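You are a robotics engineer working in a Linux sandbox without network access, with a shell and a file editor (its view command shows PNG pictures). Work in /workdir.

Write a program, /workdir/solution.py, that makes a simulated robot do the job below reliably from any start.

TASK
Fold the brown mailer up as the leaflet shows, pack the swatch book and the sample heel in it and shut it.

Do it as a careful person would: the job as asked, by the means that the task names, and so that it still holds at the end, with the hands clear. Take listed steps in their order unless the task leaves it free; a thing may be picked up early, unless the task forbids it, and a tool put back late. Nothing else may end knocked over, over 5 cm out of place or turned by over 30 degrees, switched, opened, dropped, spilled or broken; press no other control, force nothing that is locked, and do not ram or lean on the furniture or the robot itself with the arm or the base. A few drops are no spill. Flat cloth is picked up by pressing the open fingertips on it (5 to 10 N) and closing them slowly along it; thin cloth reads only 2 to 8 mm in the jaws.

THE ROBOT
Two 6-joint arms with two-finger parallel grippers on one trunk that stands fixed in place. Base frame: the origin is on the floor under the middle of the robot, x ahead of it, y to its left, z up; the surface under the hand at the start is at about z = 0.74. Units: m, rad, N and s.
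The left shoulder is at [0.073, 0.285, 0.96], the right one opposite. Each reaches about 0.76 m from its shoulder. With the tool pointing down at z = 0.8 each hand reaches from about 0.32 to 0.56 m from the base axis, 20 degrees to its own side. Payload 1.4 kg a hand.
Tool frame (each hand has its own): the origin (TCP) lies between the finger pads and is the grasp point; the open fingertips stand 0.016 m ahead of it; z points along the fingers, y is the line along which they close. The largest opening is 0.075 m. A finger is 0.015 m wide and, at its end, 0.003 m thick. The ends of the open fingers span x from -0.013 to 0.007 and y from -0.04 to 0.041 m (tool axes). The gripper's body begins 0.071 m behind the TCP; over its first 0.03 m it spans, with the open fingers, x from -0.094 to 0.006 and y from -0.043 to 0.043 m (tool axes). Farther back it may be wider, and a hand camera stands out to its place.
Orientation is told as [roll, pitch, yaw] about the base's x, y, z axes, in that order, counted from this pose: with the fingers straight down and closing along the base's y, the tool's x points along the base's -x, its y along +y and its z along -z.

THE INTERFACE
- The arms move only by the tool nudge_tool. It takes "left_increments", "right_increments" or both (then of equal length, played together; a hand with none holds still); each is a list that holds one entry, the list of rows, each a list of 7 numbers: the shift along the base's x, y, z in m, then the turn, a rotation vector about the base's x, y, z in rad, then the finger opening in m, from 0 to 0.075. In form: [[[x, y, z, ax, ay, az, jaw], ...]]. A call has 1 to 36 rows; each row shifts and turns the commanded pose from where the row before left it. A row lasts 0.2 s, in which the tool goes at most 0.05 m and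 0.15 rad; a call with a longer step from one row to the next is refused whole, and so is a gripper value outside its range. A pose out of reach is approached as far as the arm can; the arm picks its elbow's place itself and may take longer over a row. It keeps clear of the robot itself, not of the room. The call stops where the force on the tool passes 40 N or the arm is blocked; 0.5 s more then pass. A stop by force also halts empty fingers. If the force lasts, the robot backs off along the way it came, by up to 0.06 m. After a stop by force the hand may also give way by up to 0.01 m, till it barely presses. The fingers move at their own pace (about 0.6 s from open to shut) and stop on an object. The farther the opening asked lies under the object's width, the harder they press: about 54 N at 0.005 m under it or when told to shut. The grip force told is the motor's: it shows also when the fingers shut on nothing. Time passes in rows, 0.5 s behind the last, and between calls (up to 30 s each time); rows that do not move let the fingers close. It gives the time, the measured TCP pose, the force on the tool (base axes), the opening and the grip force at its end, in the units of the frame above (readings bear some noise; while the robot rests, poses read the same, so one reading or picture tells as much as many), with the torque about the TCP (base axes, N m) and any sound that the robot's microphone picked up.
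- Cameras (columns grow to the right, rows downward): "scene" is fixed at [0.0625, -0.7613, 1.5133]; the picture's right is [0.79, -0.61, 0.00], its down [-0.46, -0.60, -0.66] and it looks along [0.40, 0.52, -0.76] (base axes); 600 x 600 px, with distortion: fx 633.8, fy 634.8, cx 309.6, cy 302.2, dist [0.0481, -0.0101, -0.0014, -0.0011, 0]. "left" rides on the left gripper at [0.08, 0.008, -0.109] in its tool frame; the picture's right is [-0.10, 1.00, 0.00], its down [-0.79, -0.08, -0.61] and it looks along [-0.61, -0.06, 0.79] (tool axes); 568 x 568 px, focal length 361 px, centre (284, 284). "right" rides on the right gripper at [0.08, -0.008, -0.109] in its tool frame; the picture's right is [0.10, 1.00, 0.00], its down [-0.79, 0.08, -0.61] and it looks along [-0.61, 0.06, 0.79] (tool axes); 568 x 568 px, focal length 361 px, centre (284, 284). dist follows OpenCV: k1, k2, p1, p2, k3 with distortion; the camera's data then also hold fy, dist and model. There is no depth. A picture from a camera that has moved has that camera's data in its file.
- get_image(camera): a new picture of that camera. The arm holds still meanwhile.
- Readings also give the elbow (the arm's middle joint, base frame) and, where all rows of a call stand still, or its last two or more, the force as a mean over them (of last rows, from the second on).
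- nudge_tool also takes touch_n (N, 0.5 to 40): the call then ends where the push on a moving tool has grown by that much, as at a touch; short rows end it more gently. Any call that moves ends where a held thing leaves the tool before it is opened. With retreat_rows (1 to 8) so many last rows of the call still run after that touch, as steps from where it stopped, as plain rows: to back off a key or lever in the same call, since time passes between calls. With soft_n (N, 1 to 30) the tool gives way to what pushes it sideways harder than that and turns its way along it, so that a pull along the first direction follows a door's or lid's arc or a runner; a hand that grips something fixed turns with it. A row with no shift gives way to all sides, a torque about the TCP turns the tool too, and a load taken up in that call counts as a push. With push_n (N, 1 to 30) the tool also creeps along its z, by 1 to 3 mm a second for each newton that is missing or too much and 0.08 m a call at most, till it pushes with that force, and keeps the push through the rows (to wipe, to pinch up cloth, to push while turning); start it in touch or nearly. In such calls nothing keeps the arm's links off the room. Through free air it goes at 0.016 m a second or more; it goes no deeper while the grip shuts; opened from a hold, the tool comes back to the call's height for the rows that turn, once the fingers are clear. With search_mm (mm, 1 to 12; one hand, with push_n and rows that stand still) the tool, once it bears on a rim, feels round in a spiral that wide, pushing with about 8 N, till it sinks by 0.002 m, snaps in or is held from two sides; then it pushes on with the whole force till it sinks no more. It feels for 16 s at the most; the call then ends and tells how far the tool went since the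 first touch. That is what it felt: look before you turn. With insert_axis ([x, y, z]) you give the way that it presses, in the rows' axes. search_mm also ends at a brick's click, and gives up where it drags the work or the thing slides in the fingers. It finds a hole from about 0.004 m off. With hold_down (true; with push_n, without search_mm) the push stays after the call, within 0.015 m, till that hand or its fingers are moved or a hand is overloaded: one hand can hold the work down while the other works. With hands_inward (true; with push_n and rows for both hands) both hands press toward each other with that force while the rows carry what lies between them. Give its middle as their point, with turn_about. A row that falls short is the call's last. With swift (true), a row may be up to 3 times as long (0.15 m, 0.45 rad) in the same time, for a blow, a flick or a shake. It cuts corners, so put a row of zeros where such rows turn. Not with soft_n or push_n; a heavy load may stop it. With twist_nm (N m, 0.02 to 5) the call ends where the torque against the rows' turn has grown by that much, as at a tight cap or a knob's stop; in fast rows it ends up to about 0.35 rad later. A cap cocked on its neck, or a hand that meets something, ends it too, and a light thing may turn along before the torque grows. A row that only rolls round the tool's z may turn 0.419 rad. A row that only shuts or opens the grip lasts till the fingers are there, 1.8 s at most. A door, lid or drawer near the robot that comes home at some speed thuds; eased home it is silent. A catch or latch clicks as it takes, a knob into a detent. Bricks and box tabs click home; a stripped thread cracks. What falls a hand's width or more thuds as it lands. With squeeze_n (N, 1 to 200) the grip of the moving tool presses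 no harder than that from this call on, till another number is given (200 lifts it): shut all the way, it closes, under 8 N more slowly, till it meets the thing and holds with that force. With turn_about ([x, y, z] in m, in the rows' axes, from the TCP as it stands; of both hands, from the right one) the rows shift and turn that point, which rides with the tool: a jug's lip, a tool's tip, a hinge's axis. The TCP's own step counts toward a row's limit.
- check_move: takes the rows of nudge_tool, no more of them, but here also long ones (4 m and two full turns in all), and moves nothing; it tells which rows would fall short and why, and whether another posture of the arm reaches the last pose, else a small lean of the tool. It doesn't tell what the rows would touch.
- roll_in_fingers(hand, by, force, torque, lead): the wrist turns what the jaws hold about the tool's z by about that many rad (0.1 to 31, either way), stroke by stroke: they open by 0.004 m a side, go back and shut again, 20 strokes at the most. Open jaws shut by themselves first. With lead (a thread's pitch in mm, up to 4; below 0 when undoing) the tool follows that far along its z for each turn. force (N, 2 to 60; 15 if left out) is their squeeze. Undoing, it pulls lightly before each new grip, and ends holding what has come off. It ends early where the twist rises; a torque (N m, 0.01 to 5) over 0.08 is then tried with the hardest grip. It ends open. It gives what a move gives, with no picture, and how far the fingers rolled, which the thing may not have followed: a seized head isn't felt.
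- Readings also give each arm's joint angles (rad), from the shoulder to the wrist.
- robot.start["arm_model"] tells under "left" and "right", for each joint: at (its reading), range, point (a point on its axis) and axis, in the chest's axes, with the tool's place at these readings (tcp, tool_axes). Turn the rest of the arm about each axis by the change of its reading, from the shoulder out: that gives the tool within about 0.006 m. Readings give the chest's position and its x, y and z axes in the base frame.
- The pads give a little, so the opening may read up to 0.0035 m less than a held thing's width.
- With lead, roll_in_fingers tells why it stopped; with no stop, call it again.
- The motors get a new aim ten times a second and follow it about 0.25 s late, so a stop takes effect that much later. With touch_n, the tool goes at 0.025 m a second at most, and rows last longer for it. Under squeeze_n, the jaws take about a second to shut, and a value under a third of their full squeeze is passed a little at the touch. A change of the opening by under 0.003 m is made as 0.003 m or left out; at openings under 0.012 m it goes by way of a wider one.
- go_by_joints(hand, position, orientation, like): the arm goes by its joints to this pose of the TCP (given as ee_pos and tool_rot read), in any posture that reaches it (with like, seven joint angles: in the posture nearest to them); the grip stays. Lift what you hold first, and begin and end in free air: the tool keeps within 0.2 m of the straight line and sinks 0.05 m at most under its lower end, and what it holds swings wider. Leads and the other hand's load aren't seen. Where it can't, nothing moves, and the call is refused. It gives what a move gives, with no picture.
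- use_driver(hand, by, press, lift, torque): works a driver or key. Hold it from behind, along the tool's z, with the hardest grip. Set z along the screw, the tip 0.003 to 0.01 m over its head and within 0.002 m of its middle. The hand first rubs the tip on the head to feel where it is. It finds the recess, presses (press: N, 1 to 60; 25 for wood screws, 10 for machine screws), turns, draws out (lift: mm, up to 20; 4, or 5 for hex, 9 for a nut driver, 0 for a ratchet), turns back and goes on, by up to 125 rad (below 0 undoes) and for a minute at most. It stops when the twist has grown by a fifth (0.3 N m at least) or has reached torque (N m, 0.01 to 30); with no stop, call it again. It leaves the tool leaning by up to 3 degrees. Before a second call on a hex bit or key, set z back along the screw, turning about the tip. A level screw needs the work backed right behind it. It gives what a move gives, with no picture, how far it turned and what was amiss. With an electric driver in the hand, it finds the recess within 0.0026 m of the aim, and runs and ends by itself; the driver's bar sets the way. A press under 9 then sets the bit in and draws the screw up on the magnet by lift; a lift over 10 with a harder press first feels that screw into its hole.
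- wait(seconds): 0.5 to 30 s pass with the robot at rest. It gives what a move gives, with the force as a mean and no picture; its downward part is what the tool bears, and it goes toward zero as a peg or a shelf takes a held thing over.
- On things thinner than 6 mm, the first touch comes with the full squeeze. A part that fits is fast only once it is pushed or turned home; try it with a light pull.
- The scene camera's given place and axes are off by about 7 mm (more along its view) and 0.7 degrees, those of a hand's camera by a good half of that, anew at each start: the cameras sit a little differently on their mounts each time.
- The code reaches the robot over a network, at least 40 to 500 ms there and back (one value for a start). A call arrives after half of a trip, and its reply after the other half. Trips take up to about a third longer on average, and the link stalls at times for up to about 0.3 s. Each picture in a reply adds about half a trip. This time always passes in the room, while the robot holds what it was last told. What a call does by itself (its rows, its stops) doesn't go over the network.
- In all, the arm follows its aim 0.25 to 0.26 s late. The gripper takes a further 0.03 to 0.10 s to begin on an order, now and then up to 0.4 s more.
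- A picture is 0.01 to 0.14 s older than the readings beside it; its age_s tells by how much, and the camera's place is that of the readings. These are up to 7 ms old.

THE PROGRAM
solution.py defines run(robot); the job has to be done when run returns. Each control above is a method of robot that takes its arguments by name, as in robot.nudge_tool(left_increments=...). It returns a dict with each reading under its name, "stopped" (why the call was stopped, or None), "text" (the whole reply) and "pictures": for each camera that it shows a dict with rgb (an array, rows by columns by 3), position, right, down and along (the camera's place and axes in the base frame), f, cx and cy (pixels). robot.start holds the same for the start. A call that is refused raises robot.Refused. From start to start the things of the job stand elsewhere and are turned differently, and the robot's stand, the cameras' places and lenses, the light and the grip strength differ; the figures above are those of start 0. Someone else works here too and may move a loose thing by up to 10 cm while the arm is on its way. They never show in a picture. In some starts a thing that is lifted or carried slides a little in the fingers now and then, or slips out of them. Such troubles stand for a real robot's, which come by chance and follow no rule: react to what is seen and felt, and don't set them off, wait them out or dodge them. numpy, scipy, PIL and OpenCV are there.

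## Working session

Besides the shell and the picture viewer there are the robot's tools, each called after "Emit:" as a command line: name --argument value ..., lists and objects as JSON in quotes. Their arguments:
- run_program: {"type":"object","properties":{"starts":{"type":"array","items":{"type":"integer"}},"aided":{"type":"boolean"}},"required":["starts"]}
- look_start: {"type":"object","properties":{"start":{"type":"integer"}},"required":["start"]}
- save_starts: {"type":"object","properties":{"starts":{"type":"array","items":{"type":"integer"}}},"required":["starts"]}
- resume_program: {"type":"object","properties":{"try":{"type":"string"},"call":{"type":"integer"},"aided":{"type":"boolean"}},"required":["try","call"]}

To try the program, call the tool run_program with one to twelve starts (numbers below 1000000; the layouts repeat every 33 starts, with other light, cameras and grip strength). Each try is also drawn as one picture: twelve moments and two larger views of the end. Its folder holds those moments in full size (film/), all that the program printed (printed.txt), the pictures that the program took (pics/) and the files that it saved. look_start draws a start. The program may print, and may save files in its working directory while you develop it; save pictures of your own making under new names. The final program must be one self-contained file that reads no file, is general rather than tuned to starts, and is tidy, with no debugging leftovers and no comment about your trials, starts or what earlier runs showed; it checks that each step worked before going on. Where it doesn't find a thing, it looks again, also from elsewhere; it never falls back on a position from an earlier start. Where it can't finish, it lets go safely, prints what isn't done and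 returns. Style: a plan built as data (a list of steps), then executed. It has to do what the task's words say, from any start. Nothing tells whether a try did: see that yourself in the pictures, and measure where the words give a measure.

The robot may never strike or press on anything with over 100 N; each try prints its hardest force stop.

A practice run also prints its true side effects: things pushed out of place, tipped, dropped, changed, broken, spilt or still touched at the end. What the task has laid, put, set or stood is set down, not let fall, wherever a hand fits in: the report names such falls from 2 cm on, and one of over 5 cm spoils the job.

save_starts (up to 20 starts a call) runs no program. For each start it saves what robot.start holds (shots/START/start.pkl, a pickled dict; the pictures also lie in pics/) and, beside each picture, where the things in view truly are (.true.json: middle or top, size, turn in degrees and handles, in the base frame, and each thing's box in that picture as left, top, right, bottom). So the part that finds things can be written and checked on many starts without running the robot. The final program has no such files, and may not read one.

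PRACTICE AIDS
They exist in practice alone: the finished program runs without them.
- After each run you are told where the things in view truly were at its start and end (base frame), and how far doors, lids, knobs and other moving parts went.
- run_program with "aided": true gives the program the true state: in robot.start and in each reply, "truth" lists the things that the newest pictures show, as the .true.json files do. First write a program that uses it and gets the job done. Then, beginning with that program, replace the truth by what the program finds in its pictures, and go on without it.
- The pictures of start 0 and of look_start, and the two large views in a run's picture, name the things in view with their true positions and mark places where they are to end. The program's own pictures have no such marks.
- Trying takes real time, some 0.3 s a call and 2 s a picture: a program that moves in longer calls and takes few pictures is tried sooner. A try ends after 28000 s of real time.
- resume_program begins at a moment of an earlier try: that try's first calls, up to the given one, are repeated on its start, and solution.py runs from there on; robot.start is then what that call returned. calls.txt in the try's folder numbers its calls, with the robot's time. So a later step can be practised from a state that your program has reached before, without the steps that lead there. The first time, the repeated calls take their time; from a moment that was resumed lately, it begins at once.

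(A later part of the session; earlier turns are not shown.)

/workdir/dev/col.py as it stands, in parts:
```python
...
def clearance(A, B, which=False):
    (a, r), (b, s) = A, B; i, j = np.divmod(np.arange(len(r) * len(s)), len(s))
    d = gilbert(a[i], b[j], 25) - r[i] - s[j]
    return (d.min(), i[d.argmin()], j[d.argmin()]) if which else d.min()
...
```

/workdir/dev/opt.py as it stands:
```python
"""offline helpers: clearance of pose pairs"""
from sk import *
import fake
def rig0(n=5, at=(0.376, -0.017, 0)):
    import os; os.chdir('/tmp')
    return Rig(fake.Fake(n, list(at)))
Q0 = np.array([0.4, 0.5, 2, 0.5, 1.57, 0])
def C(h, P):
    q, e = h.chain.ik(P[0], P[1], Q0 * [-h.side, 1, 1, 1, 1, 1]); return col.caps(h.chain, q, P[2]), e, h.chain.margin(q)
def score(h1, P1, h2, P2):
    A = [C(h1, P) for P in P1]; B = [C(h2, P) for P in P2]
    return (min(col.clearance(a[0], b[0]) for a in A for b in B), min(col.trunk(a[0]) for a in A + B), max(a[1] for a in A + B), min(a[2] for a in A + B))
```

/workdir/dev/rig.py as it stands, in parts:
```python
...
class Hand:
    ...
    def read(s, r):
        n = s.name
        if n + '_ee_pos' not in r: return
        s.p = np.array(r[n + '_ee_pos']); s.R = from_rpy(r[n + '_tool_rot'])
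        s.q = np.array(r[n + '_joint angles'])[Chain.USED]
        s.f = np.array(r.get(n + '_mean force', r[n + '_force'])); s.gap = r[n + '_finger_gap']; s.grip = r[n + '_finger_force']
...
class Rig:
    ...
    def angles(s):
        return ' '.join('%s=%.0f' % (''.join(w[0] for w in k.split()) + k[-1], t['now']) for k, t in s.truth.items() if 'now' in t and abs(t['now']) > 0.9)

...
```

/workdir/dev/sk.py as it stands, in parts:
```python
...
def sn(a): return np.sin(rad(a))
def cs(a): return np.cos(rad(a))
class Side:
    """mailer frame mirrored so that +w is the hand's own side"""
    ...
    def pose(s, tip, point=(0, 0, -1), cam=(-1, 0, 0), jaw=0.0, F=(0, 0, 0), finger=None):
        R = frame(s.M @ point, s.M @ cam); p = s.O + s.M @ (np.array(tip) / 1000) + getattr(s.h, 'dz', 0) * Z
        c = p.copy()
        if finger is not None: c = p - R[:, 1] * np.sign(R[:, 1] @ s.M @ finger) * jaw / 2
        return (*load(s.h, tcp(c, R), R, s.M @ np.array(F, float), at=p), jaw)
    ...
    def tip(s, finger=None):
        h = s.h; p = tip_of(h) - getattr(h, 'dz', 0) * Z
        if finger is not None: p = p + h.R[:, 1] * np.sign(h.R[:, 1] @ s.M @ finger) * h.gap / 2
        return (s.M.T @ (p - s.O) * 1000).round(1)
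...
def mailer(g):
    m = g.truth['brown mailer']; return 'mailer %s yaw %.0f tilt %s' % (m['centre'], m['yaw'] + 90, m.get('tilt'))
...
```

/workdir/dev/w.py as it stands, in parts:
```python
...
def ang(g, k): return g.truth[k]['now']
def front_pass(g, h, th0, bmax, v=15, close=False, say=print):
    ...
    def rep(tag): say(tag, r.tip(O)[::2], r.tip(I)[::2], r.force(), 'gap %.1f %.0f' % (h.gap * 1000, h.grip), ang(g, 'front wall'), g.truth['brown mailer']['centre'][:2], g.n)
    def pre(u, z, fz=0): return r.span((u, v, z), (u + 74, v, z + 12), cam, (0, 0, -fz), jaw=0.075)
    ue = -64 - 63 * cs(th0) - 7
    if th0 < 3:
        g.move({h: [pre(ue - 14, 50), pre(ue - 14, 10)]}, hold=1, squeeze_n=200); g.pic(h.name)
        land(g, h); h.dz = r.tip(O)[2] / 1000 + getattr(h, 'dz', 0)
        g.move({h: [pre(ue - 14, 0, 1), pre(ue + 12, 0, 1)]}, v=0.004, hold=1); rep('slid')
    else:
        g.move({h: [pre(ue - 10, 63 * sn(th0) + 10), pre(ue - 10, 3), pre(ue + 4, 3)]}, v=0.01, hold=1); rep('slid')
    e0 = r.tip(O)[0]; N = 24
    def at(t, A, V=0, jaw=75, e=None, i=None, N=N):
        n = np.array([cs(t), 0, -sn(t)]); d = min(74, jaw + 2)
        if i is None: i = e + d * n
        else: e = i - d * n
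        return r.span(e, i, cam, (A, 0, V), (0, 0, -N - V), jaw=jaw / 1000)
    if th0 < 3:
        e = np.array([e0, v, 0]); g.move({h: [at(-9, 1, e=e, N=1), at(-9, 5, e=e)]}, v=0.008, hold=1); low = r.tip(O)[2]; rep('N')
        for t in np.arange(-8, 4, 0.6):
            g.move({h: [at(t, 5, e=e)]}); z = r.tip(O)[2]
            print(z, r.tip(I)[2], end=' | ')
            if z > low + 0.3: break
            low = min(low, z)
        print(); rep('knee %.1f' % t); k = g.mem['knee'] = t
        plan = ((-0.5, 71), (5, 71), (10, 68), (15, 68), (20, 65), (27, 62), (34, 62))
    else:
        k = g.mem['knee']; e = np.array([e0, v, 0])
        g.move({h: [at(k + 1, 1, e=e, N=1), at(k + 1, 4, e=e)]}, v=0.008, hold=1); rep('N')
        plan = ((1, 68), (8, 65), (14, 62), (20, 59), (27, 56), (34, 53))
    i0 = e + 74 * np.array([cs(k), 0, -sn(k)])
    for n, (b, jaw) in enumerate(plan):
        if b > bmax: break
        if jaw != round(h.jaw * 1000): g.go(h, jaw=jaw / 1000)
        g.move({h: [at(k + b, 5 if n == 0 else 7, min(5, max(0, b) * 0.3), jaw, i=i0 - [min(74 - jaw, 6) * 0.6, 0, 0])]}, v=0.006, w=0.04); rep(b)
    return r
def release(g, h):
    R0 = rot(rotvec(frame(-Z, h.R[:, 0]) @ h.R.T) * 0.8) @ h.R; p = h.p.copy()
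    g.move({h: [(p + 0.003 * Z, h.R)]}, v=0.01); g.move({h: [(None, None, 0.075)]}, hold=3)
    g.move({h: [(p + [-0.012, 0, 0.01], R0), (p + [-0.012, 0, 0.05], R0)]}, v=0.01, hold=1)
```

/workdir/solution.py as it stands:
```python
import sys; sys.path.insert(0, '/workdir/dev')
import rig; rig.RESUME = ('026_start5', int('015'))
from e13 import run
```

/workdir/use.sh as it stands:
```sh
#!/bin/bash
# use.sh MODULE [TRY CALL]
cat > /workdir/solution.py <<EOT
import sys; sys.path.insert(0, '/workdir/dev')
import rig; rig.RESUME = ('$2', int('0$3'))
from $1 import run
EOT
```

Emit:
resume_program --try "026_start5" --call 15 --aided true

```text
start 5: the program ran to its end; ended at 77 s after 37 calls; force stops 0; side effects: none; picture: runs/037_start5/film.png
truly, at the start (base frame, m): brown mailer middle [0.395, -0.087, 0.741], turned -88.0 degrees; swatch book middle [0.324, 0.266, 0.748], turned 124.0 degrees; brown mailer inside top [0.399, -0.087, 0.743], turned -88.0 degrees; sample heel middle [0.369, -0.461, 0.748], turned 30.0 degrees; brown mailer left front ear middle [0.297, 0.039, 0.741], turned to -0.0 degrees (shut 90.0, open 0.0); brown mailer left wall top middle [0.39, 0.083, 0.741], turned to 0.0 degrees (shut 90.0, open 0.0); brown mailer left outer wall middle [0.391, 0.048, 0.741], turned to 0.0 degrees (shut 90.0, open 0.0); brown mailer left inner wall middle [0.389, 0.117, 0.741], turned to 0.0 degrees (shut 90.0, open 0.0); brown mailer right front ear middle [0.305, -0.218, 0.741], turned to -0.0 degrees (shut 90.0, open 0.0); brown mailer left back ear middle [0.485, 0.045, 0.741], turned to 0.0 degrees (shut 90.0, open 0.0); brown mailer right outer wall middle [0.4, -0.222, 0.741], turned to 0.0 degrees (shut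 90.0, open 0.0); brown mailer right wall top middle [0.401, -0.257, 0.741], turned to 0.0 degrees (shut 90.0, open 0.0); brown mailer right inner wall middle [0.402, -0.291, 0.741], turned to 0.0 degrees (shut 90.0, open 0.0); brown mailer front wall middle [0.3, -0.09, 0.741], turned to 0.0 degrees (shut 90.0, open 0.0); brown mailer right back ear middle [0.494, -0.212, 0.741], turned to 0.0 degrees (shut 90.0, open 0.0); brown mailer back wall middle [0.491, -0.084, 0.741], turned to -0.0 degrees (shut 90.0, open 0.0)
truly, at the end (base frame, m): brown mailer middle [0.389, -0.019, 0.742], turned -90.0 degrees; swatch book middle [0.335, 0.349, 0.748], turned 179.0 degrees; brown mailer inside top [0.393, -0.019, 0.743], turned -90.0 degrees; sample heel middle [0.369, -0.461, 0.748], turned 30.0 degrees; brown mailer front wall middle [0.294, -0.018, 0.743], turned to 2.2 degrees (shut 90.0, open 0.0); brown mailer left front ear middle [0.296, 0.11, 0.743], turned to 0.0 degrees (shut 90.0, open 0.0); brown mailer left outer wall middle [0.39, 0.116, 0.742], turned to 0.1 degrees (shut 90.0, open 0.0); brown mailer right front ear middle [0.294, -0.147, 0.743], turned to 0.0 degrees (shut 90.0, open 0.0); brown mailer left wall top middle [0.391, 0.151, 0.742], turned to 0.1 degrees (shut 90.0, open 0.0); brown mailer right outer wall middle [0.388, -0.154, 0.742], turned to 0.0 degrees (shut 90.0, open 0.0); brown mailer back wall middle [0.485, -0.02, 0.742], turned to -0.0 degrees (shut 90.0, open 0.0); brown mailer left inner wall middle [0.391, 0.185, 0.742], turned to 0.0 degrees (shut 90.0, open 0.0); brown mailer left back ear middle [0.484, 0.109, 0.742], turned to 0.0 degrees (shut 90.0, open 0.0); brown mailer right wall top middle [0.388, -0.189,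 0.742], turned to 0.0 degrees (shut 90.0, open 0.0); brown mailer right inner wall middle [0.387, -0.223, 0.742], turned to -0.0 degrees (shut 90.0, open 0.0); brown mailer right back ear middle [0.482, -0.149, 0.742], turned to 0.0 degrees (shut 90.0, open 0.0)
truly, parts that move: brown mailer left front ear turns from 90 (shut) to 0 (open) degrees: -0 at the start, -0 to -0 on the way, 0 at the end; brown mailer left wall top turns from 90 (shut) to 0 (open) degrees: 0 at the start, 0 to 0.1 on the way, 0.1 at the end; brown mailer left outer wall turns from 90 (shut) to 0 (open) degrees: 0 at the start, 0 to 0.1 on the way, 0.1 at the end; brown mailer left inner wall turns from 90 (shut) to 0 (open) degrees: 0 at the start, 0 to 0 on the way, 0 at the end; brown mailer right front ear turns from 90 (shut) to 0 (open) degrees: -0 at the start, -0 to -0 on the way, 0 at the end; brown mailer left back ear turns from 90 (shut) to 0 (open) degrees: 0 at the start, 0 to 0 on the way, 0 at the end; brown mailer right outer wall turns from 90 (shut) to 0 (open) degrees: 0 at the start, 0 to 0 on the way, 0 at the end; brown mailer right wall top turns from 90 (shut) to 0 (open) degrees: 0 at the start, 0 to 0 on the way, 0 at the end
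slid [-126.6    0.3] [-52.6  11.1] [ 1.   0.1 -1.2] gap 74.8 0 -0.0 [0.382, -0.018] 22
N [-129.6   -2.7] [-55.6   5.3] [  1.6   0.1 -22.6] gap 74.4 0 -0.0 [0.382, -0.018] 23
-2.6 4.2 | -2.7 3.0 | -2.6 2.7 | -2.6 1.7 | -2.7 1.1 | -2.7 0.3 | -2.6 -0.8 | -2.6 -0.8 | -2.7 -1.5 | -2.9 -2.0 | -2.9 -2.3 | -2.9 -2.3 | -3.0 -2.4 | -2.7 -2.5 | -2.5 -2.5 | 
knee 0.4 [-127.2   -2.5] [-52.8  -2.5] [  1.5  -0.1 -23.2] gap 74.5 0 0.3 [0.382, -0.018] 38
-0.5 [-126.9   -2.9] [-53.3  -2.5] [  1.4  -0.1 -23.2] gap 73.6 12 -0.0 [0.382, -0.018] 40
5 [-124.8    4. ] [-51.7  -1.7] [  2.8  -0.3 -23.3] gap 73.3 12 6.2 [0.382, -0.018] 41
10 [-123.2   10.8] [-53.2  -1.3] [  2.6  -0.3 -23.5] gap 71.0 13 12.5 [0.382, -0.018] 43
15 [-120.5   16.6] [-52.2  -1.2] [  2.2  -0.3 -23.5] gap 70.6 11 18.2 [0.382, -0.018] 44
20 [-113.9   20.8] [-54.3  -0.7] [  2.3  -0.3 -23.4] gap 63.4 0 2.2 [0.385, -0.018] 46
27 [-109.3   27.7] [-53.2  -1.2] [  2.6  -0.2 -23.5] gap 63.1 0 2.2 [0.385, -0.018] 48
34 [-104.4   33.6] [-52.5  -1.3] [  2.6  -0.2 -23.4] gap 62.6 0 2.2 [0.385, -0.018] 49
rest fwl=2 mailer [0.389, -0.019, 0.742] yaw 0 tilt 0 52
```

```bash
cd /workdir && python3 - <<'EOF'
s = open('dev/w.py').read()
s = s.replace("e0 = r.tip(O)[0]; N = 24", "e0 = r.tip(O)[0]; N = 29")
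s = s.replace("            print(z, r.tip(I)[2], end=' | ')\n", "").replace("print(); ", "")
s = s.replace("5 if n == 0 else 7,", "6 if n == 0 else 12,")
s = s.replace("plan = ((-0.5, 71), (5, 71), (10, 68), (15, 68), (20, 65), (27, 62), (34, 62))", "plan = ((-0.5, 71), (5, 71), (10, 68), (15, 68), (18, 65), (21, 65), (25, 65), (29, 62), (34, 62))")
s = s.replace("plan = ((1, 68), (8, 65), (14, 62), (20, 59), (27, 56), (34, 53))", "plan = ((1, 70), (6, 67), (12, 67), (17, 64), (22, 64), (27, 61), (34, 58))")
s = s.replace("v=0.006, w=0.04); rep(b)", "v=0.006, w=0.04); rep(b)\n        if n > 1 and h.grip < 3: break")
open('dev/w.py', 'w').write(s)
EOF
cat > dev/e13.py <<'EOF'
from w import *
def run(robot):
    g = Rig(robot); L, R = g.L, g.R
    front_pass(g, L, 0, 40); release(g, L); print('rest', g.angles(), mailer(g), g.n)
    front_pass(g, L, max(3, ang(g, 'front wall')), 40); release(g, L); print('rest', g.angles(), mailer(g), g.n)
EOF
./use.sh e13 026_start5 15
```

```text
(no output)
```

Emit:
resume_program --try "026_start5" --call 15 --aided true

```text
start 5: the program ran to its end; ended at 77 s after 27 calls; force stops 0; side effects: none; picture: runs/038_start5/film.png
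truly, at the start (base frame, m): brown mailer middle [0.395, -0.087, 0.741], turned -88.0 degrees; swatch book middle [0.324, 0.266, 0.748], turned 124.0 degrees; brown mailer inside top [0.399, -0.087, 0.743], turned -88.0 degrees; sample heel middle [0.369, -0.461, 0.748], turned 30.0 degrees; brown mailer left front ear middle [0.297, 0.039, 0.741], turned to -0.0 degrees (shut 90.0, open 0.0); brown mailer left wall top middle [0.39, 0.083, 0.741], turned to 0.0 degrees (shut 90.0, open 0.0); brown mailer left outer wall middle [0.391, 0.048, 0.741], turned to 0.0 degrees (shut 90.0, open 0.0); brown mailer left inner wall middle [0.389, 0.117, 0.741], turned to 0.0 degrees (shut 90.0, open 0.0); brown mailer right front ear middle [0.305, -0.218, 0.741], turned to -0.0 degrees (shut 90.0, open 0.0); brown mailer left back ear middle [0.485, 0.045, 0.741], turned to 0.0 degrees (shut 90.0, open 0.0); brown mailer right outer wall middle [0.4, -0.222, 0.741], turned to 0.0 degrees (shut 90.0, open 0.0); brown mailer right wall top middle [0.401, -0.257, 0.741], turned to 0.0 degrees (shut 90.0, open 0.0); brown mailer right inner wall middle [0.402, -0.291, 0.741], turned to 0.0 degrees (shut 90.0, open 0.0); brown mailer front wall middle [0.3, -0.09, 0.741], turned to 0.0 degrees (shut 90.0, open 0.0); brown mailer right back ear middle [0.494, -0.212, 0.741], turned to 0.0 degrees (shut 90.0, open 0.0); brown mailer back wall middle [0.491, -0.084, 0.741], turned to -0.0 degrees (shut 90.0, open 0.0)
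truly, at the end (base frame, m): brown mailer middle [0.388, -0.018, 0.742], turned -91.0 degrees; swatch book middle [0.335, 0.349, 0.748], turned 179.0 degrees; brown mailer inside top [0.392, -0.019, 0.743], turned -91.0 degrees; sample heel middle [0.369, -0.461, 0.748], turned 30.0 degrees; brown mailer front wall middle [0.293, -0.017, 0.742], turned to 0.0 degrees (shut 90.0, open 0.0); brown mailer left front ear middle [0.297, 0.112, 0.742], turned to 0.1 degrees (shut 90.0, open 0.0); brown mailer left outer wall middle [0.391, 0.117, 0.742], turned to 0.0 degrees (shut 90.0, open 0.0); brown mailer right front ear middle [0.292, -0.145, 0.742], turned to 0.2 degrees (shut 90.0, open 0.0); brown mailer left wall top middle [0.392, 0.151, 0.742], turned to 0.1 degrees (shut 90.0, open 0.0); brown mailer right outer wall middle [0.386, -0.153, 0.742], turned to 0.1 degrees (shut 90.0, open 0.0); brown mailer back wall middle [0.484, -0.02, 0.742], turned to -0.0 degrees (shut 90.0, open 0.0); brown mailer left inner wall middle [0.392, 0.186, 0.742], turned to 0.0 degrees (shut 90.0, open 0.0); brown mailer left back ear middle [0.485, 0.108, 0.742], turned to 0.0 degrees (shut 90.0, open 0.0); brown mailer right wall top middle [0.385, -0.188, 0.742], turned to 0.0 degrees (shut 90.0, open 0.0); brown mailer right inner wall middle [0.385, -0.223, 0.742], turned to 0.0 degrees (shut 90.0, open 0.0); brown mailer right back ear middle [0.48, -0.149, 0.742], turned to 0.1 degrees (shut 90.0, open 0.0)
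truly, parts that move: brown mailer left front ear turns from 90 (shut) to 0 (open) degrees: -0 at the start, -0 to 0.1 on the way, 0.1 at the end; brown mailer left wall top turns from 90 (shut) to 0 (open) degrees: 0 at the start, 0 to 0.1 on the way, 0.1 at the end; brown mailer left outer wall turns from 90 (shut) to 0 (open) degrees: 0 at the start, 0 to 0.1 on the way, 0 at the end; brown mailer left inner wall turns from 90 (shut) to 0 (open) degrees: 0 at the start, 0 to 0 on the way, 0 at the end; brown mailer right front ear turns from 90 (shut) to 0 (open) degrees: -0 at the start, -0 to 0.2 on the way, 0.2 at the end; brown mailer left back ear turns from 90 (shut) to 0 (open) degrees: 0 at the start, 0 to 0 on the way, 0 at the end; brown mailer right outer wall turns from 90 (shut) to 0 (open) degrees: 0 at the start, 0 to 0.1 on the way, 0.1 at the end; brown mailer right wall top turns from 90 (shut) to 0 (open) degrees: 0 at the start, 0 to 0 on the way, 0 at the end
slid [-127.     0.4] [-53.   11.4] [ 1.   0.1 -1.3] gap 74.8 0 -0.0 [0.382, -0.018] 22
N [-132.9   -4.1] [-59.    2.4] [  0.8   0.  -27. ] gap 74.2 0 -0.0 [0.382, -0.018] 23
knee -8.0 [-132.2   -3.5] [-58.1   1.8] [  0.8   0.1 -27.2] gap 74.3 0 -0.0 [0.382, -0.018] 24
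-0.5 [-132.5   -4. ] [-61.8   0.9] [  1.8   0.  -27. ] gap 70.9 0 -0.0 [0.382, -0.018] 26
5 [-126.    -2.8] [-54.4  -1.4] [  6.3   0.  -24.3] gap 71.6 1 0.0 [0.382, -0.018] 27
10 [-120.3   -0.8] [-52.3  -1.6] [  5.9  -0.1 -23.2] gap 68.0 2 2.1 [0.386, -0.019] 29
rest fwl=1 mailer [0.387, -0.019, 0.742] yaw -1 tilt 0 32
slid [-130.5    6.2] [-56.7  18.6] [ 0.5  0.  -1.7] gap 74.8 0 1.2 [0.387, -0.019] 33
N [-135.    -1.5] [-61.   3.] [ -0.   -0.1 -28.2] gap 74.2 0 -0.2 [0.387, -0.019] 34
1 [-133.2   -1.7] [-63.5   1.9] [  1.6  -0.  -27.1] gap 69.8 0 -0.2 [0.387, -0.019] 36
6 [-127.8   -0.3] [-60.6  -0.5] [  6.7   0.1 -24.9] gap 67.2 2 -0.2 [0.387, -0.019] 38
12 [-125.7    2.8] [-60.   -1.3] [  6.3  -0.1 -24. ] gap 65.8 0 0.0 [0.387, -0.019] 39
rest  mailer [0.388, -0.018, 0.742] yaw -1 tilt 0 42
```

```bash
cd /workdir
cat > dev/t11.py <<'EOF'
from opt import *
g = rig0(); L, R = g.L, g.R; l, r = Side(g, L), Side(g, R); R.dz = 0.0012
def pad(th, h=0, up=0, rr=63, over=0, t=-0.08, lat=0, v=28):
    return r.pose((-64 - rr * cs(th) - 3, v, rr * sn(th) - over), (t, lat, -1), (0, 1, 0), 0.0, (h, -0.1 * h, up))
L.q = C(L, l.pose((33, 10, 3)))[0] and L.chain.ik(*l.pose((33, 10, 3), (-0.5, -0.9, -1), (-1, 0.1, 0))[:2], Q0 * [-1, 1, 1, 1, 1, 1])[0]
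R.q = R.chain.ik(*pad(0)[:2], Q0)[0]
for name, hold, v in (('028', lambda f: l.pose((33, 10, 3), (-0.5, -0.9, -1), (-1, 0.1, 0), 0, (-0.1 * f, 0, -f)), 28), ('026', lambda f: l.pose((18, -10, 3), (-0.35, -0.6, -1), (-1, 0.7, 0), 0, (-0.1 * f, 0, -f * 18 / 22)), 35)):
  for th, up in ((0, -3), (5, 1), (12, 2), (15, 2), (18, 2), (22, 2)):
    B = C(R, pad(th, 9, up, v=v))[0]
    print(name, th, [np.round(col.clearance(C(L, hold(f))[0], B, True), 3).tolist() for f in (22, 0)])
EOF
cd dev && python3 t11.py
```

```text
028 0 [[0.009, 1.0, 1.0], [0.0, 1.0, 2.0]]
028 5 [[0.019, 1.0, 1.0], [0.0, 1.0, 2.0]]
028 12 [[0.028, 1.0, 1.0], [0.001, 1.0, 2.0]]
028 15 [[0.031, 1.0, 1.0], [0.002, 1.0, 2.0]]
028 18 [[0.034, 1.0, 1.0], [0.002, 1.0, 1.0]]
028 22 [[0.038, 1.0, 1.0], [0.001, 1.0, 1.0]]
026 0 [[0.0, 1.0, 1.0], [0.0, 2.0, 2.0]]
026 5 [[0.0, 1.0, 1.0], [0.0, 2.0, 2.0]]
026 12 [[0.002, 2.0, 1.0], [0.0, 2.0, 2.0]]
026 15 [[0.003, 2.0, 1.0], [0.0, 2.0, 2.0]]
026 18 [[0.003, 2.0, 1.0], [-0.0, 2.0, 2.0]]
026 22 [[0.002, 2.0, 1.0], [-0.0, 2.0, 2.0]]
```

```bash
cd /workdir; ls; ls dev; ls runs | tail -5
```

```text
dev
last.sh
pics
runs
shots
solution.py
start0
use.sh
__pycache__
col.json
col.py
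coll.pkl
coll2.pkl
coll_a.pkl
coll_b.pkl
e1.py
e10.py
e11.py
e11b.py
e12.py
e13.py
e2.py
e3.py
e4.py
e5.py
e6.py
e7.py
e8.py
e9.py
fake.py
kin.py
mont.py
opt.py
rect.py
rig.py
sk.py
t1.py
t10.py
t11.py
t2.py
t3.py
t4.py
t5.py
t6.py
t7.py
t8.py
t9.py
w.py
034_start5
035_start5
036_start5
037_start5
038_start5
```

```bash
cd /workdir; cat dev/kin.py dev/rig.py dev/sk.py; cat use.sh last.sh
```

```text
import numpy as np
from scipy.spatial.transform import Rotation as Rot

R_DOWN = np.diag([-1.0, 1.0, -1.0])
def rot(v):
    return Rot.from_rotvec(np.asarray(v, float)).as_matrix()
def rotvec(R):
    return Rot.from_matrix(R).as_rotvec()
def from_rpy(rpy):
    return Rot.from_euler('xyz', rpy).as_matrix() @ R_DOWN
def to_rpy(R):
    return Rot.from_matrix(R @ R_DOWN).as_euler('xyz')
def unit(v):
    v = np.asarray(v, float); return v / np.linalg.norm(v)
def frame(z, x):
    """tool axes with z along the fingers and x (camera side) as near as possible to the given one"""
    z = unit(z); x = unit(np.asarray(x, float) - z * np.dot(x, z))
    return np.stack([x, np.cross(z, x), z], 1)
def axis_rot(a, t):
    K = np.array([[0, -a[2], a[1]], [a[2], 0, -a[0]], [-a[1], a[0], 0]])
    return np.eye(3) + np.sin(t) * K + (1 - np.cos(t)) * (K @ K)

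class Chain:
    USED = [0, 1, 3, 4, 5, 6]
    def __init__(s, m, chest=(0, 0, 0.96)):
        u = s.USED
        s.q0 = np.array(m['at'])[u]; s.lim = np.array(m['range'])[u]
        s.pt = np.array(m['point'])[u] + chest
        s.ax = np.array([unit(m['axis'][i]) for i in u])
        s.p0 = np.array(m['tcp']) + chest
        U, _, V = np.linalg.svd(np.array(m['tool_axes']).T); s.R0 = U @ V
    def fk(s, q, full=False):
        R = np.eye(3); t = np.zeros(3); P = []; A = []
        for i in range(6):
            P.append(R @ s.pt[i] + t); A.append(R @ s.ax[i])
            Ri = axis_rot(s.ax[i], q[i] - s.q0[i])
            t = t + R @ (s.pt[i] - Ri @ s.pt[i]); R = R @ Ri
        p = R @ s.p0 + t; Rt = R @ s.R0
        return (p, Rt, np.array(P), np.array(A)) if full else (p, Rt)
    def jac(s, q):
        p, R, P, A = s.fk(q, True)
        return p, R, np.vstack([np.cross(A, p - P).T, A.T])
    def ik(s, p, R, q, n=60):
        q = np.array(q, float)
        for _ in range(n):
            pc, Rc, J = s.jac(q)
            e = np.r_[p - pc, rotvec(R @ Rc.T)]
            W = np.array([1, 1, 1, .2, .2, .2]); e = e * W; J = J * W[:, None]
            err = np.linalg.norm(e)
            if err < 1e-5: break
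            dq = np.linalg.solve(J.T @ J + 1e-5 * np.eye(6), J.T @ e)
            dq *= min(1, 0.4 / np.abs(dq).max())
            q = np.clip(q + dq, s.lim[:, 0], s.lim[:, 1])
        return q, err
    def margin(s, q):
        return np.minimum(q - s.lim[:, 0], s.lim[:, 1] - q).min()
import numpy as np, json, pickle
from kin import *
import col
np.set_printoptions(precision=4, suppress=True, linewidth=200)

RESUME = ('', 0)
class Hand:
    def __init__(s, name, start, model):
        s.name = name; s.side = 1 if name == 'left' else -1
        s.chain = Chain(model, np.array([0, 0, 0.96]))
        s.read(start); s.sync(); s.jaw = min(0.075, round(s.gap + 0.0004, 3))
    def read(s, r):
        n = s.name
        if n + '_ee_pos' not in r: return
        s.p = np.array(r[n + '_ee_pos']); s.R = from_rpy(r[n + '_tool_rot'])
        s.q = np.array(r[n + '_joint angles'])[Chain.USED]
        s.f = np.array(r.get(n + '_mean force', r[n + '_force'])); s.gap = r[n + '_finger_gap']; s.grip = r[n + '_finger_force']
    def sync(s):
        s.cp, s.cR = s.p.copy(), s.R.copy()

class Rig:
    def __init__(s, robot):
        s.robot = robot; st = robot.start
        model = st.get('arm_model') or pickle.load(open('/workdir/shots/0/start.pkl', 'rb'))['arm_model']
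        extra = 'left_ee_pos' not in st
        if extra: st = robot.wait(seconds=0.5)
        s.L = Hand('left', st, model['left']); s.R = Hand('right', st, model['right'])
        s.truth = {}; s.take(st); s.n = 0; s.shots = []; s.log = []; s.states = {}; s.mem = {}; s.check = False
        if RESUME[1]:
            s.states = {k: v for k, v in pickle.load(open('/workdir/runs/%s/state.pkl' % RESUME[0], 'rb')).items() if k <= RESUME[1]}
            S = s.states[RESUME[1]]; s.n = RESUME[1] + extra; s.truth = dict(S['truth']); s.mem = dict(S['mem'])
            for h in (s.L, s.R): h.cp, h.cR, h.jaw, h.dz = S[h.name]
            s.take(st)
    def save(s):
        s.states[s.n] = dict(truth=dict(s.truth), mem=dict(s.mem), **{h.name: (h.cp, h.cR, h.jaw, getattr(h, 'dz', 0)) for h in (s.L, s.R)})
        pickle.dump(s.states, open('state.pkl', 'wb'))
    def take(s, r):
        s.L.read(r); s.R.read(r); s.last = r
        for t in r.get('truth', []) or []: s.truth[t['name'].replace('brown mailer ', '')] = t
    def move(s, paths, v=0.035, w=0.13, hold=0, **opt):
        """paths: {hand: [(p, R, jaw), ...]}, equally long; None keeps the last value."""
        hands = list(paths); n = max(len(paths[h]) for h in hands)
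        cur = {h: (h.cp, h.cR, h.jaw) for h in hands}; rows = {h: [] for h in hands}; poses = {h: [] for h in hands}
        for i in range(n):
            tgt = {}
            for h in hands:
                t = paths[h][min(i, len(paths[h]) - 1)]; t = tuple(t) + (None,) * (3 - len(t))
                tgt[h] = tuple(c if x is None else x for x, c in zip(t, cur[h]))
            d = {h: (np.array(tgt[h][0]) - cur[h][0], rotvec(tgt[h][1] @ cur[h][1].T)) for h in hands}
            k = max(1, *[int(np.ceil(max(np.linalg.norm(d[h][0]) / v, np.linalg.norm(d[h][1]) / w))) for h in hands])
            for h in hands:
                for j in range(1, k + 1):
                    jaw = cur[h][2] + (tgt[h][2] - cur[h][2]) * j / k
                    rows[h].append([*(d[h][0] / k), *(d[h][1] / k), float(np.clip(jaw, 0, 0.075))])
                    poses[h].append((cur[h][0] + d[h][0] * j / k, rot(d[h][1] * j / k) @ cur[h][1], jaw))
                cur[h] = (np.array(tgt[h][0], float), tgt[h][1], tgt[h][2])
        for h in hands:
            rows[h] += [[0] * 6 + [rows[h][-1][6]]] * hold; poses[h] += [poses[h][-1]] * hold
        N = len(rows[hands[0]])
        s.precheck(poses, N)
        if len(hands) == 1 and hasattr(s.robot, 'check_move') and s.check:
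            h = hands[0]; cr = []; p, Rr = h.cp, h.cR
            for P in poses[h][-1::-max(1, N // 3)][::-1]:
                cr.append([*map(float, P[0] - p), *map(float, rotvec(P[1] @ Rr.T)), float(np.clip(P[2], 0, 0.075))]); p, Rr = P[:2]
            t = s.robot.check_move(**{h.name + '_increments': [cr]})['text']; s.n += 1; s.save()
            if 'every row' not in t: print('   CHECK', s.n, t[:150])
        for a in range(0, N, 36):
            r = s.robot.nudge_tool(**{h.name + '_increments': [[[float(x) for x in row] for row in rows[h][a:a + 36]]] for h in hands}, **opt)
            s.take(r); s.n += 1
            for h in hands: h.cp, h.cR, h.jaw = poses[h][min(N, a + 36) - 1]
            s.save()
            s.log += [(h.name, h.cp, h.cR, h.p, h.R, h.q, h.f, np.array(r[h.name + '_wrist_torque']), hold) for h in hands]
            if r['stopped']:
                print('   stopped:', r['stopped'])
                for h in hands: h.sync()
                s.save()
                return r
            extra = [k for k in r if not (k in ('stopped', 'text', 'clock', 'truth', 'pictures') or k.startswith(('left_', 'right_', 'chest')) or 'joints allow' in k)]
            for k in extra: print('   note:', s.n, k[:12], str(r[k])[-110:])
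        return r
    def precheck(s, poses, N):
        q = {h: h.q for h in (s.L, s.R)}; worst = 1; bad = {}; tr = 1
        for i in sorted({*range(0, N, 2), N - 1}):
            C = []
            for h in (s.L, s.R):
                p, R, j = poses[h][i] if h in poses else (h.cp, h.cR, h.jaw)
                q[h], e = h.chain.ik(p, R, q[h], 25); C.append(col.caps(h.chain, q[h], j)); tr = min(tr, col.trunk(C[-1]))
                if e > 5e-4 and e > bad.get(h.name, (0,))[0]: bad[h.name] = (round(e, 4), i, q[h].round(2))
            worst = min(worst, col.clearance(*C))
        if worst < 0.02 or bad or tr < 0.002: print('   !! call', s.n + 1, 'clear %.3f trunk %.3f' % (worst, tr), bad)
    def go(s, h, p=None, R=None, jaw=None, **k):
        return s.move({h: [(p, R, jaw)]}, **k)
    def joints(s, h, p, R, like=None):
        kw = {} if like is None else dict(like=[like[0], like[1], 0, *like[2:]])
        r = s.robot.go_by_joints(hand=h.name, position=[float(x) for x in p], orientation=[float(x) for x in to_rpy(R)], **kw)
        s.take(r); s.n += 1; h.cp, h.cR = np.array(p, float), R
        if r['stopped']: print('   stopped:', r['stopped']); h.sync()
        return r
    def pic(s, cam):
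        r = s.robot.get_image(camera=cam); s.take(r); s.n += 1
        p = r['pictures'][cam]; s.save()
        s.shots.append(dict(cam=cam, pic=p, truth=r.get('truth'), **{h.name: (h.p, h.R, h.q, h.gap) for h in (s.L, s.R)}))
        return p
    def dump(s):
        pickle.dump(s.shots, open('shots.pkl', 'wb')); pickle.dump(s.log, open('log.pkl', 'wb'))
    def say(s, tag, *hands):
        print(tag, *['| %s p %s err %s rot %.1f f %s gap %.4f' % (h.name[0], h.p, ((h.p - h.cp) * 1000).round(1), np.degrees(np.linalg.norm(rotvec(h.R @ h.cR.T))), h.f.round(1), h.gap) for h in hands])
    def angles(s):
        return ' '.join('%s=%.0f' % (''.join(w[0] for w in k.split()) + k[-1], t['now']) for k, t in s.truth.items() if 'now' in t and abs(t['now']) > 0.9)

CAM_P = np.array([0.08, 0, -0.109]); CAM_Z = unit([-0.61, 0, 0.79])
def look_pose(eye, at, up):
    """TCP pose that puts the hand camera at eye, looking at a point; up = where the tool's x side goes"""
    z = unit(np.array(at, float) - eye); C = frame(z, up); Ct = frame(CAM_Z, [1, 0, 0])
    R = C @ Ct.T
    return np.array(eye) - R @ CAM_P, R

Z = np.array([0, 0, 1.0])
def tcp(p, R): return np.asarray(p) - 0.016 * R[:, 2]
def tip_of(h): return h.p + 0.016 * h.R[:, 2]
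def land(g, h, reach=0.03):
    """lower the hand till it stops; leaves it just touching; returns tip position"""
    for k in range(12):
        p0 = h.p.copy(); g.go(h, h.cp - 0.005 * Z, hold=1)
        if p0[2] - h.p[2] < 0.0012 and h.p[2] - h.cp[2] > 0.005: break
    return tip_of(h)
def truth_frame(g):
    m = g.truth['brown mailer']; a = np.radians(m['yaw'] + 90)
    U = np.array([np.cos(a), np.sin(a), 0]); V = np.array([-np.sin(a), np.cos(a), 0])
    O = np.array([*m['centre'][:2], 0.74])
    return O, U, V, (lambda u, v, z: O + u * U + v * V + z * Z)

KJ = np.array([80, 75, 80, 11, 11, 10.0])
def load(h, p, R, F, at=None, q=None):
    """command that leaves the tool at (p, R) while it pushes with F at the point at"""
    q, e = h.chain.ik(p, R, h.q if q is None else q)
    if e > 1e-3: print('   IK', h.name, p, round(e, 4), q)
    F = np.asarray(F, float)
    if not F.any(): return p, R
    pm, Rm, J = h.chain.jac(q)
    at = p + 0.016 * R[:, 2] if at is None else at
    p2, R2 = h.chain.fk(q + J.T @ np.r_[F, np.cross(at - p, F)] / KJ)
    return p + p2 - pm, R2 @ Rm.T @ R

def loadw(h, p, R, loads):
    """command that leaves the tool at (p, R) while it exerts the (point, force) pairs"""
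    q, e = h.chain.ik(p, R, h.q)
    if e > 1e-3: print('   IK', h.name, p, round(e, 4), q)
    w = sum((np.r_[F, np.cross(at - p, F)] for at, F in loads), np.zeros(6))
    pm, Rm, J = h.chain.jac(q); p2, R2 = h.chain.fk(q + J.T @ w / KJ)
    return p + p2 - pm, R2 @ Rm.T @ R
from rig import *
rad = np.radians
def sn(a): return np.sin(rad(a))
def cs(a): return np.cos(rad(a))
class Side:
    """mailer frame mirrored so that +w is the hand's own side"""
    def __init__(s, g, h, O=None, yaw=None):
        if O is None:
            m = g.truth['brown mailer']; O = m['centre'][:2]; yaw = rad(m['yaw'] + 90)
        s.g, s.h = g, h; s.O = np.array([*O, 0.74]); s.dz = getattr(h, 'dz', 0)
        s.M = np.array([[np.cos(yaw), -np.sin(yaw) * h.side, 0], [np.sin(yaw), np.cos(yaw) * h.side, 0], [0, 0, 1]])
    def pose(s, tip, point=(0, 0, -1), cam=(-1, 0, 0), jaw=0.0, F=(0, 0, 0), finger=None):
        R = frame(s.M @ point, s.M @ cam); p = s.O + s.M @ (np.array(tip) / 1000) + getattr(s.h, 'dz', 0) * Z
        c = p.copy()
        if finger is not None: c = p - R[:, 1] * np.sign(R[:, 1] @ s.M @ finger) * jaw / 2
        return (*load(s.h, tcp(c, R), R, s.M @ np.array(F, float), at=p), jaw)
    def W(s, p): return s.O + s.M @ (np.array(p, float) / 1000) + getattr(s.h, 'dz', 0) * Z
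    def span(s, a, b, cam, Fa=(0, 0, 0), Fb=(0, 0, 0), jaw=None, lean=0):
        """fingertips at a and b"""
        A, B = s.W(a), s.W(b); y = unit(B - A); z = unit(-Z + y * y[2]); x = np.cross(y, z)
        if x @ s.M @ cam < 0: x, y = -x, -y
        R = np.stack([x, y, z], 1); R = rot(y * lean) @ R
        return (*loadw(s.h, tcp((A + B) / 2, R), R, [(A, s.M @ np.array(Fa, float)), (B, s.M @ np.array(Fb, float))]), np.linalg.norm(B - A) if jaw is None else jaw)
    def wrench(s):
        h = s.h; qc, _ = h.chain.ik(h.cp, h.cR, h.q); qm, _ = h.chain.ik(h.p, h.R, h.q)
        p, R, J = h.chain.jac(qm); w = np.linalg.solve(J.T, KJ * (qc - qm))
        return (s.M.T @ w[:3]).round(1), (s.M.T @ w[3:] * h.side).round(2)
    def tip(s, finger=None):
        h = s.h; p = tip_of(h) - getattr(h, 'dz', 0) * Z
        if finger is not None: p = p + h.R[:, 1] * np.sign(h.R[:, 1] @ s.M @ finger) * h.gap / 2
        return (s.M.T @ (p - s.O) * 1000).round(1)
    def force(s):
        """force the hand exerts, from the joint deflection"""
        h = s.h; qc, _ = h.chain.ik(h.cp, h.cR, h.q); qm, _ = h.chain.ik(h.p, h.R, h.q)
        p, R, J = h.chain.jac(qm); r = 0.016 * R[:, 2]; Jt = J[:3] + np.cross(J[3:].T, r).T
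        w = np.array([.3, .3, .3, 1, 1, 1])
        return (s.M.T @ np.linalg.lstsq(Jt.T * w[:, None], KJ * (qc - qm) * w, rcond=None)[0]).round(1)
def park(g, *hands):
    g.move({h: [([h.cp[0], h.cp[1], max(h.cp[2], 0.87)],), ([0.30, 0.27 * h.side, 0.95], R_DOWN)] for h in hands})
def mailer(g):
    m = g.truth['brown mailer']; return 'mailer %s yaw %.0f tilt %s' % (m['centre'], m['yaw'] + 90, m.get('tilt'))
def shift_book(g, to):
    L = g.L
    for k in range(2):
        b = g.truth['swatch book']; a = rad((b['yaw'] - 90) % 180 + 90); c = np.array(b['centre'])
        R = frame(-Z, [np.cos(a), np.sin(a), 0]); R2 = frame(-Z, [-1, 0, 0]); T = np.array([*to, c[2]])
        g.go(L, c + 0.06 * Z, R, 0.075, hold=1); g.pic('left')
        if np.linalg.norm(g.truth['swatch book']['centre'] - c) < 0.003: break
        print('book moved', c, g.truth['swatch book']['centre'])
    g.go(L, c + 0.011 * Z, hold=1)
    g.go(L, jaw=0.0, hold=3, squeeze_n=20); print('book gap', L.gap)
    g.move({L: [(c + 0.07 * Z,), (T + 0.07 * Z, R2), (T + 0.012 * Z,)]}, hold=2)
    g.go(L, jaw=0.075, hold=3); g.go(L, T + 0.12 * Z)
def drag(g, to):
    m = g.truth['brown mailer']; O = np.array(m['centre'][:2]); yaw = rad(m['yaw'] + 90)
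    def P(h, t, z, f):
        S = Side(g, h, O + t * (np.array(to) - O), yaw * (1 - t)); d = np.array([*unit(np.array(to) - O), 0])
        return S.pose((-20, 90, z), (0.2, -0.3, -1), (-1, 0.5, 0), 0, np.array([0, 0, -f]) + (t > 0) * 0.5 * f * (S.M.T @ d))
    H = (g.L, g.R)
    g.move({h: [P(h, 0, 100, 0), P(h, 0, 15, 0)] for h in H})
    g.move({h: [P(h, 0, 3, 0), P(h, 0, 3, 12)] for h in H}, v=0.015, hold=1)
    g.move({h: [P(h, t, 3, 12) for t in np.linspace(0.01, 1.12, 5)] for h in H}, v=0.012, hold=1)
    g.move({h: [P(h, 1.12, 3, 0), P(h, 1.12, 60, 0)] for h in H}, v=0.02)
#!/bin/bash
# use.sh MODULE [TRY CALL]
cat > /workdir/solution.py <<EOT
import sys; sys.path.insert(0, '/workdir/dev')
import rig; rig.RESUME = ('$2', int('0$3'))
from $1 import run
EOT
#!/bin/bash
# montage of the pictures of the newest run: cols size [skip]
cd /workdir; d=$(ls -d runs/* | tail -1); python3 dev/mont.py ${1:-4} ${2:-400} $(ls $d/pics/*.png | tail -n +${3:-4})
```

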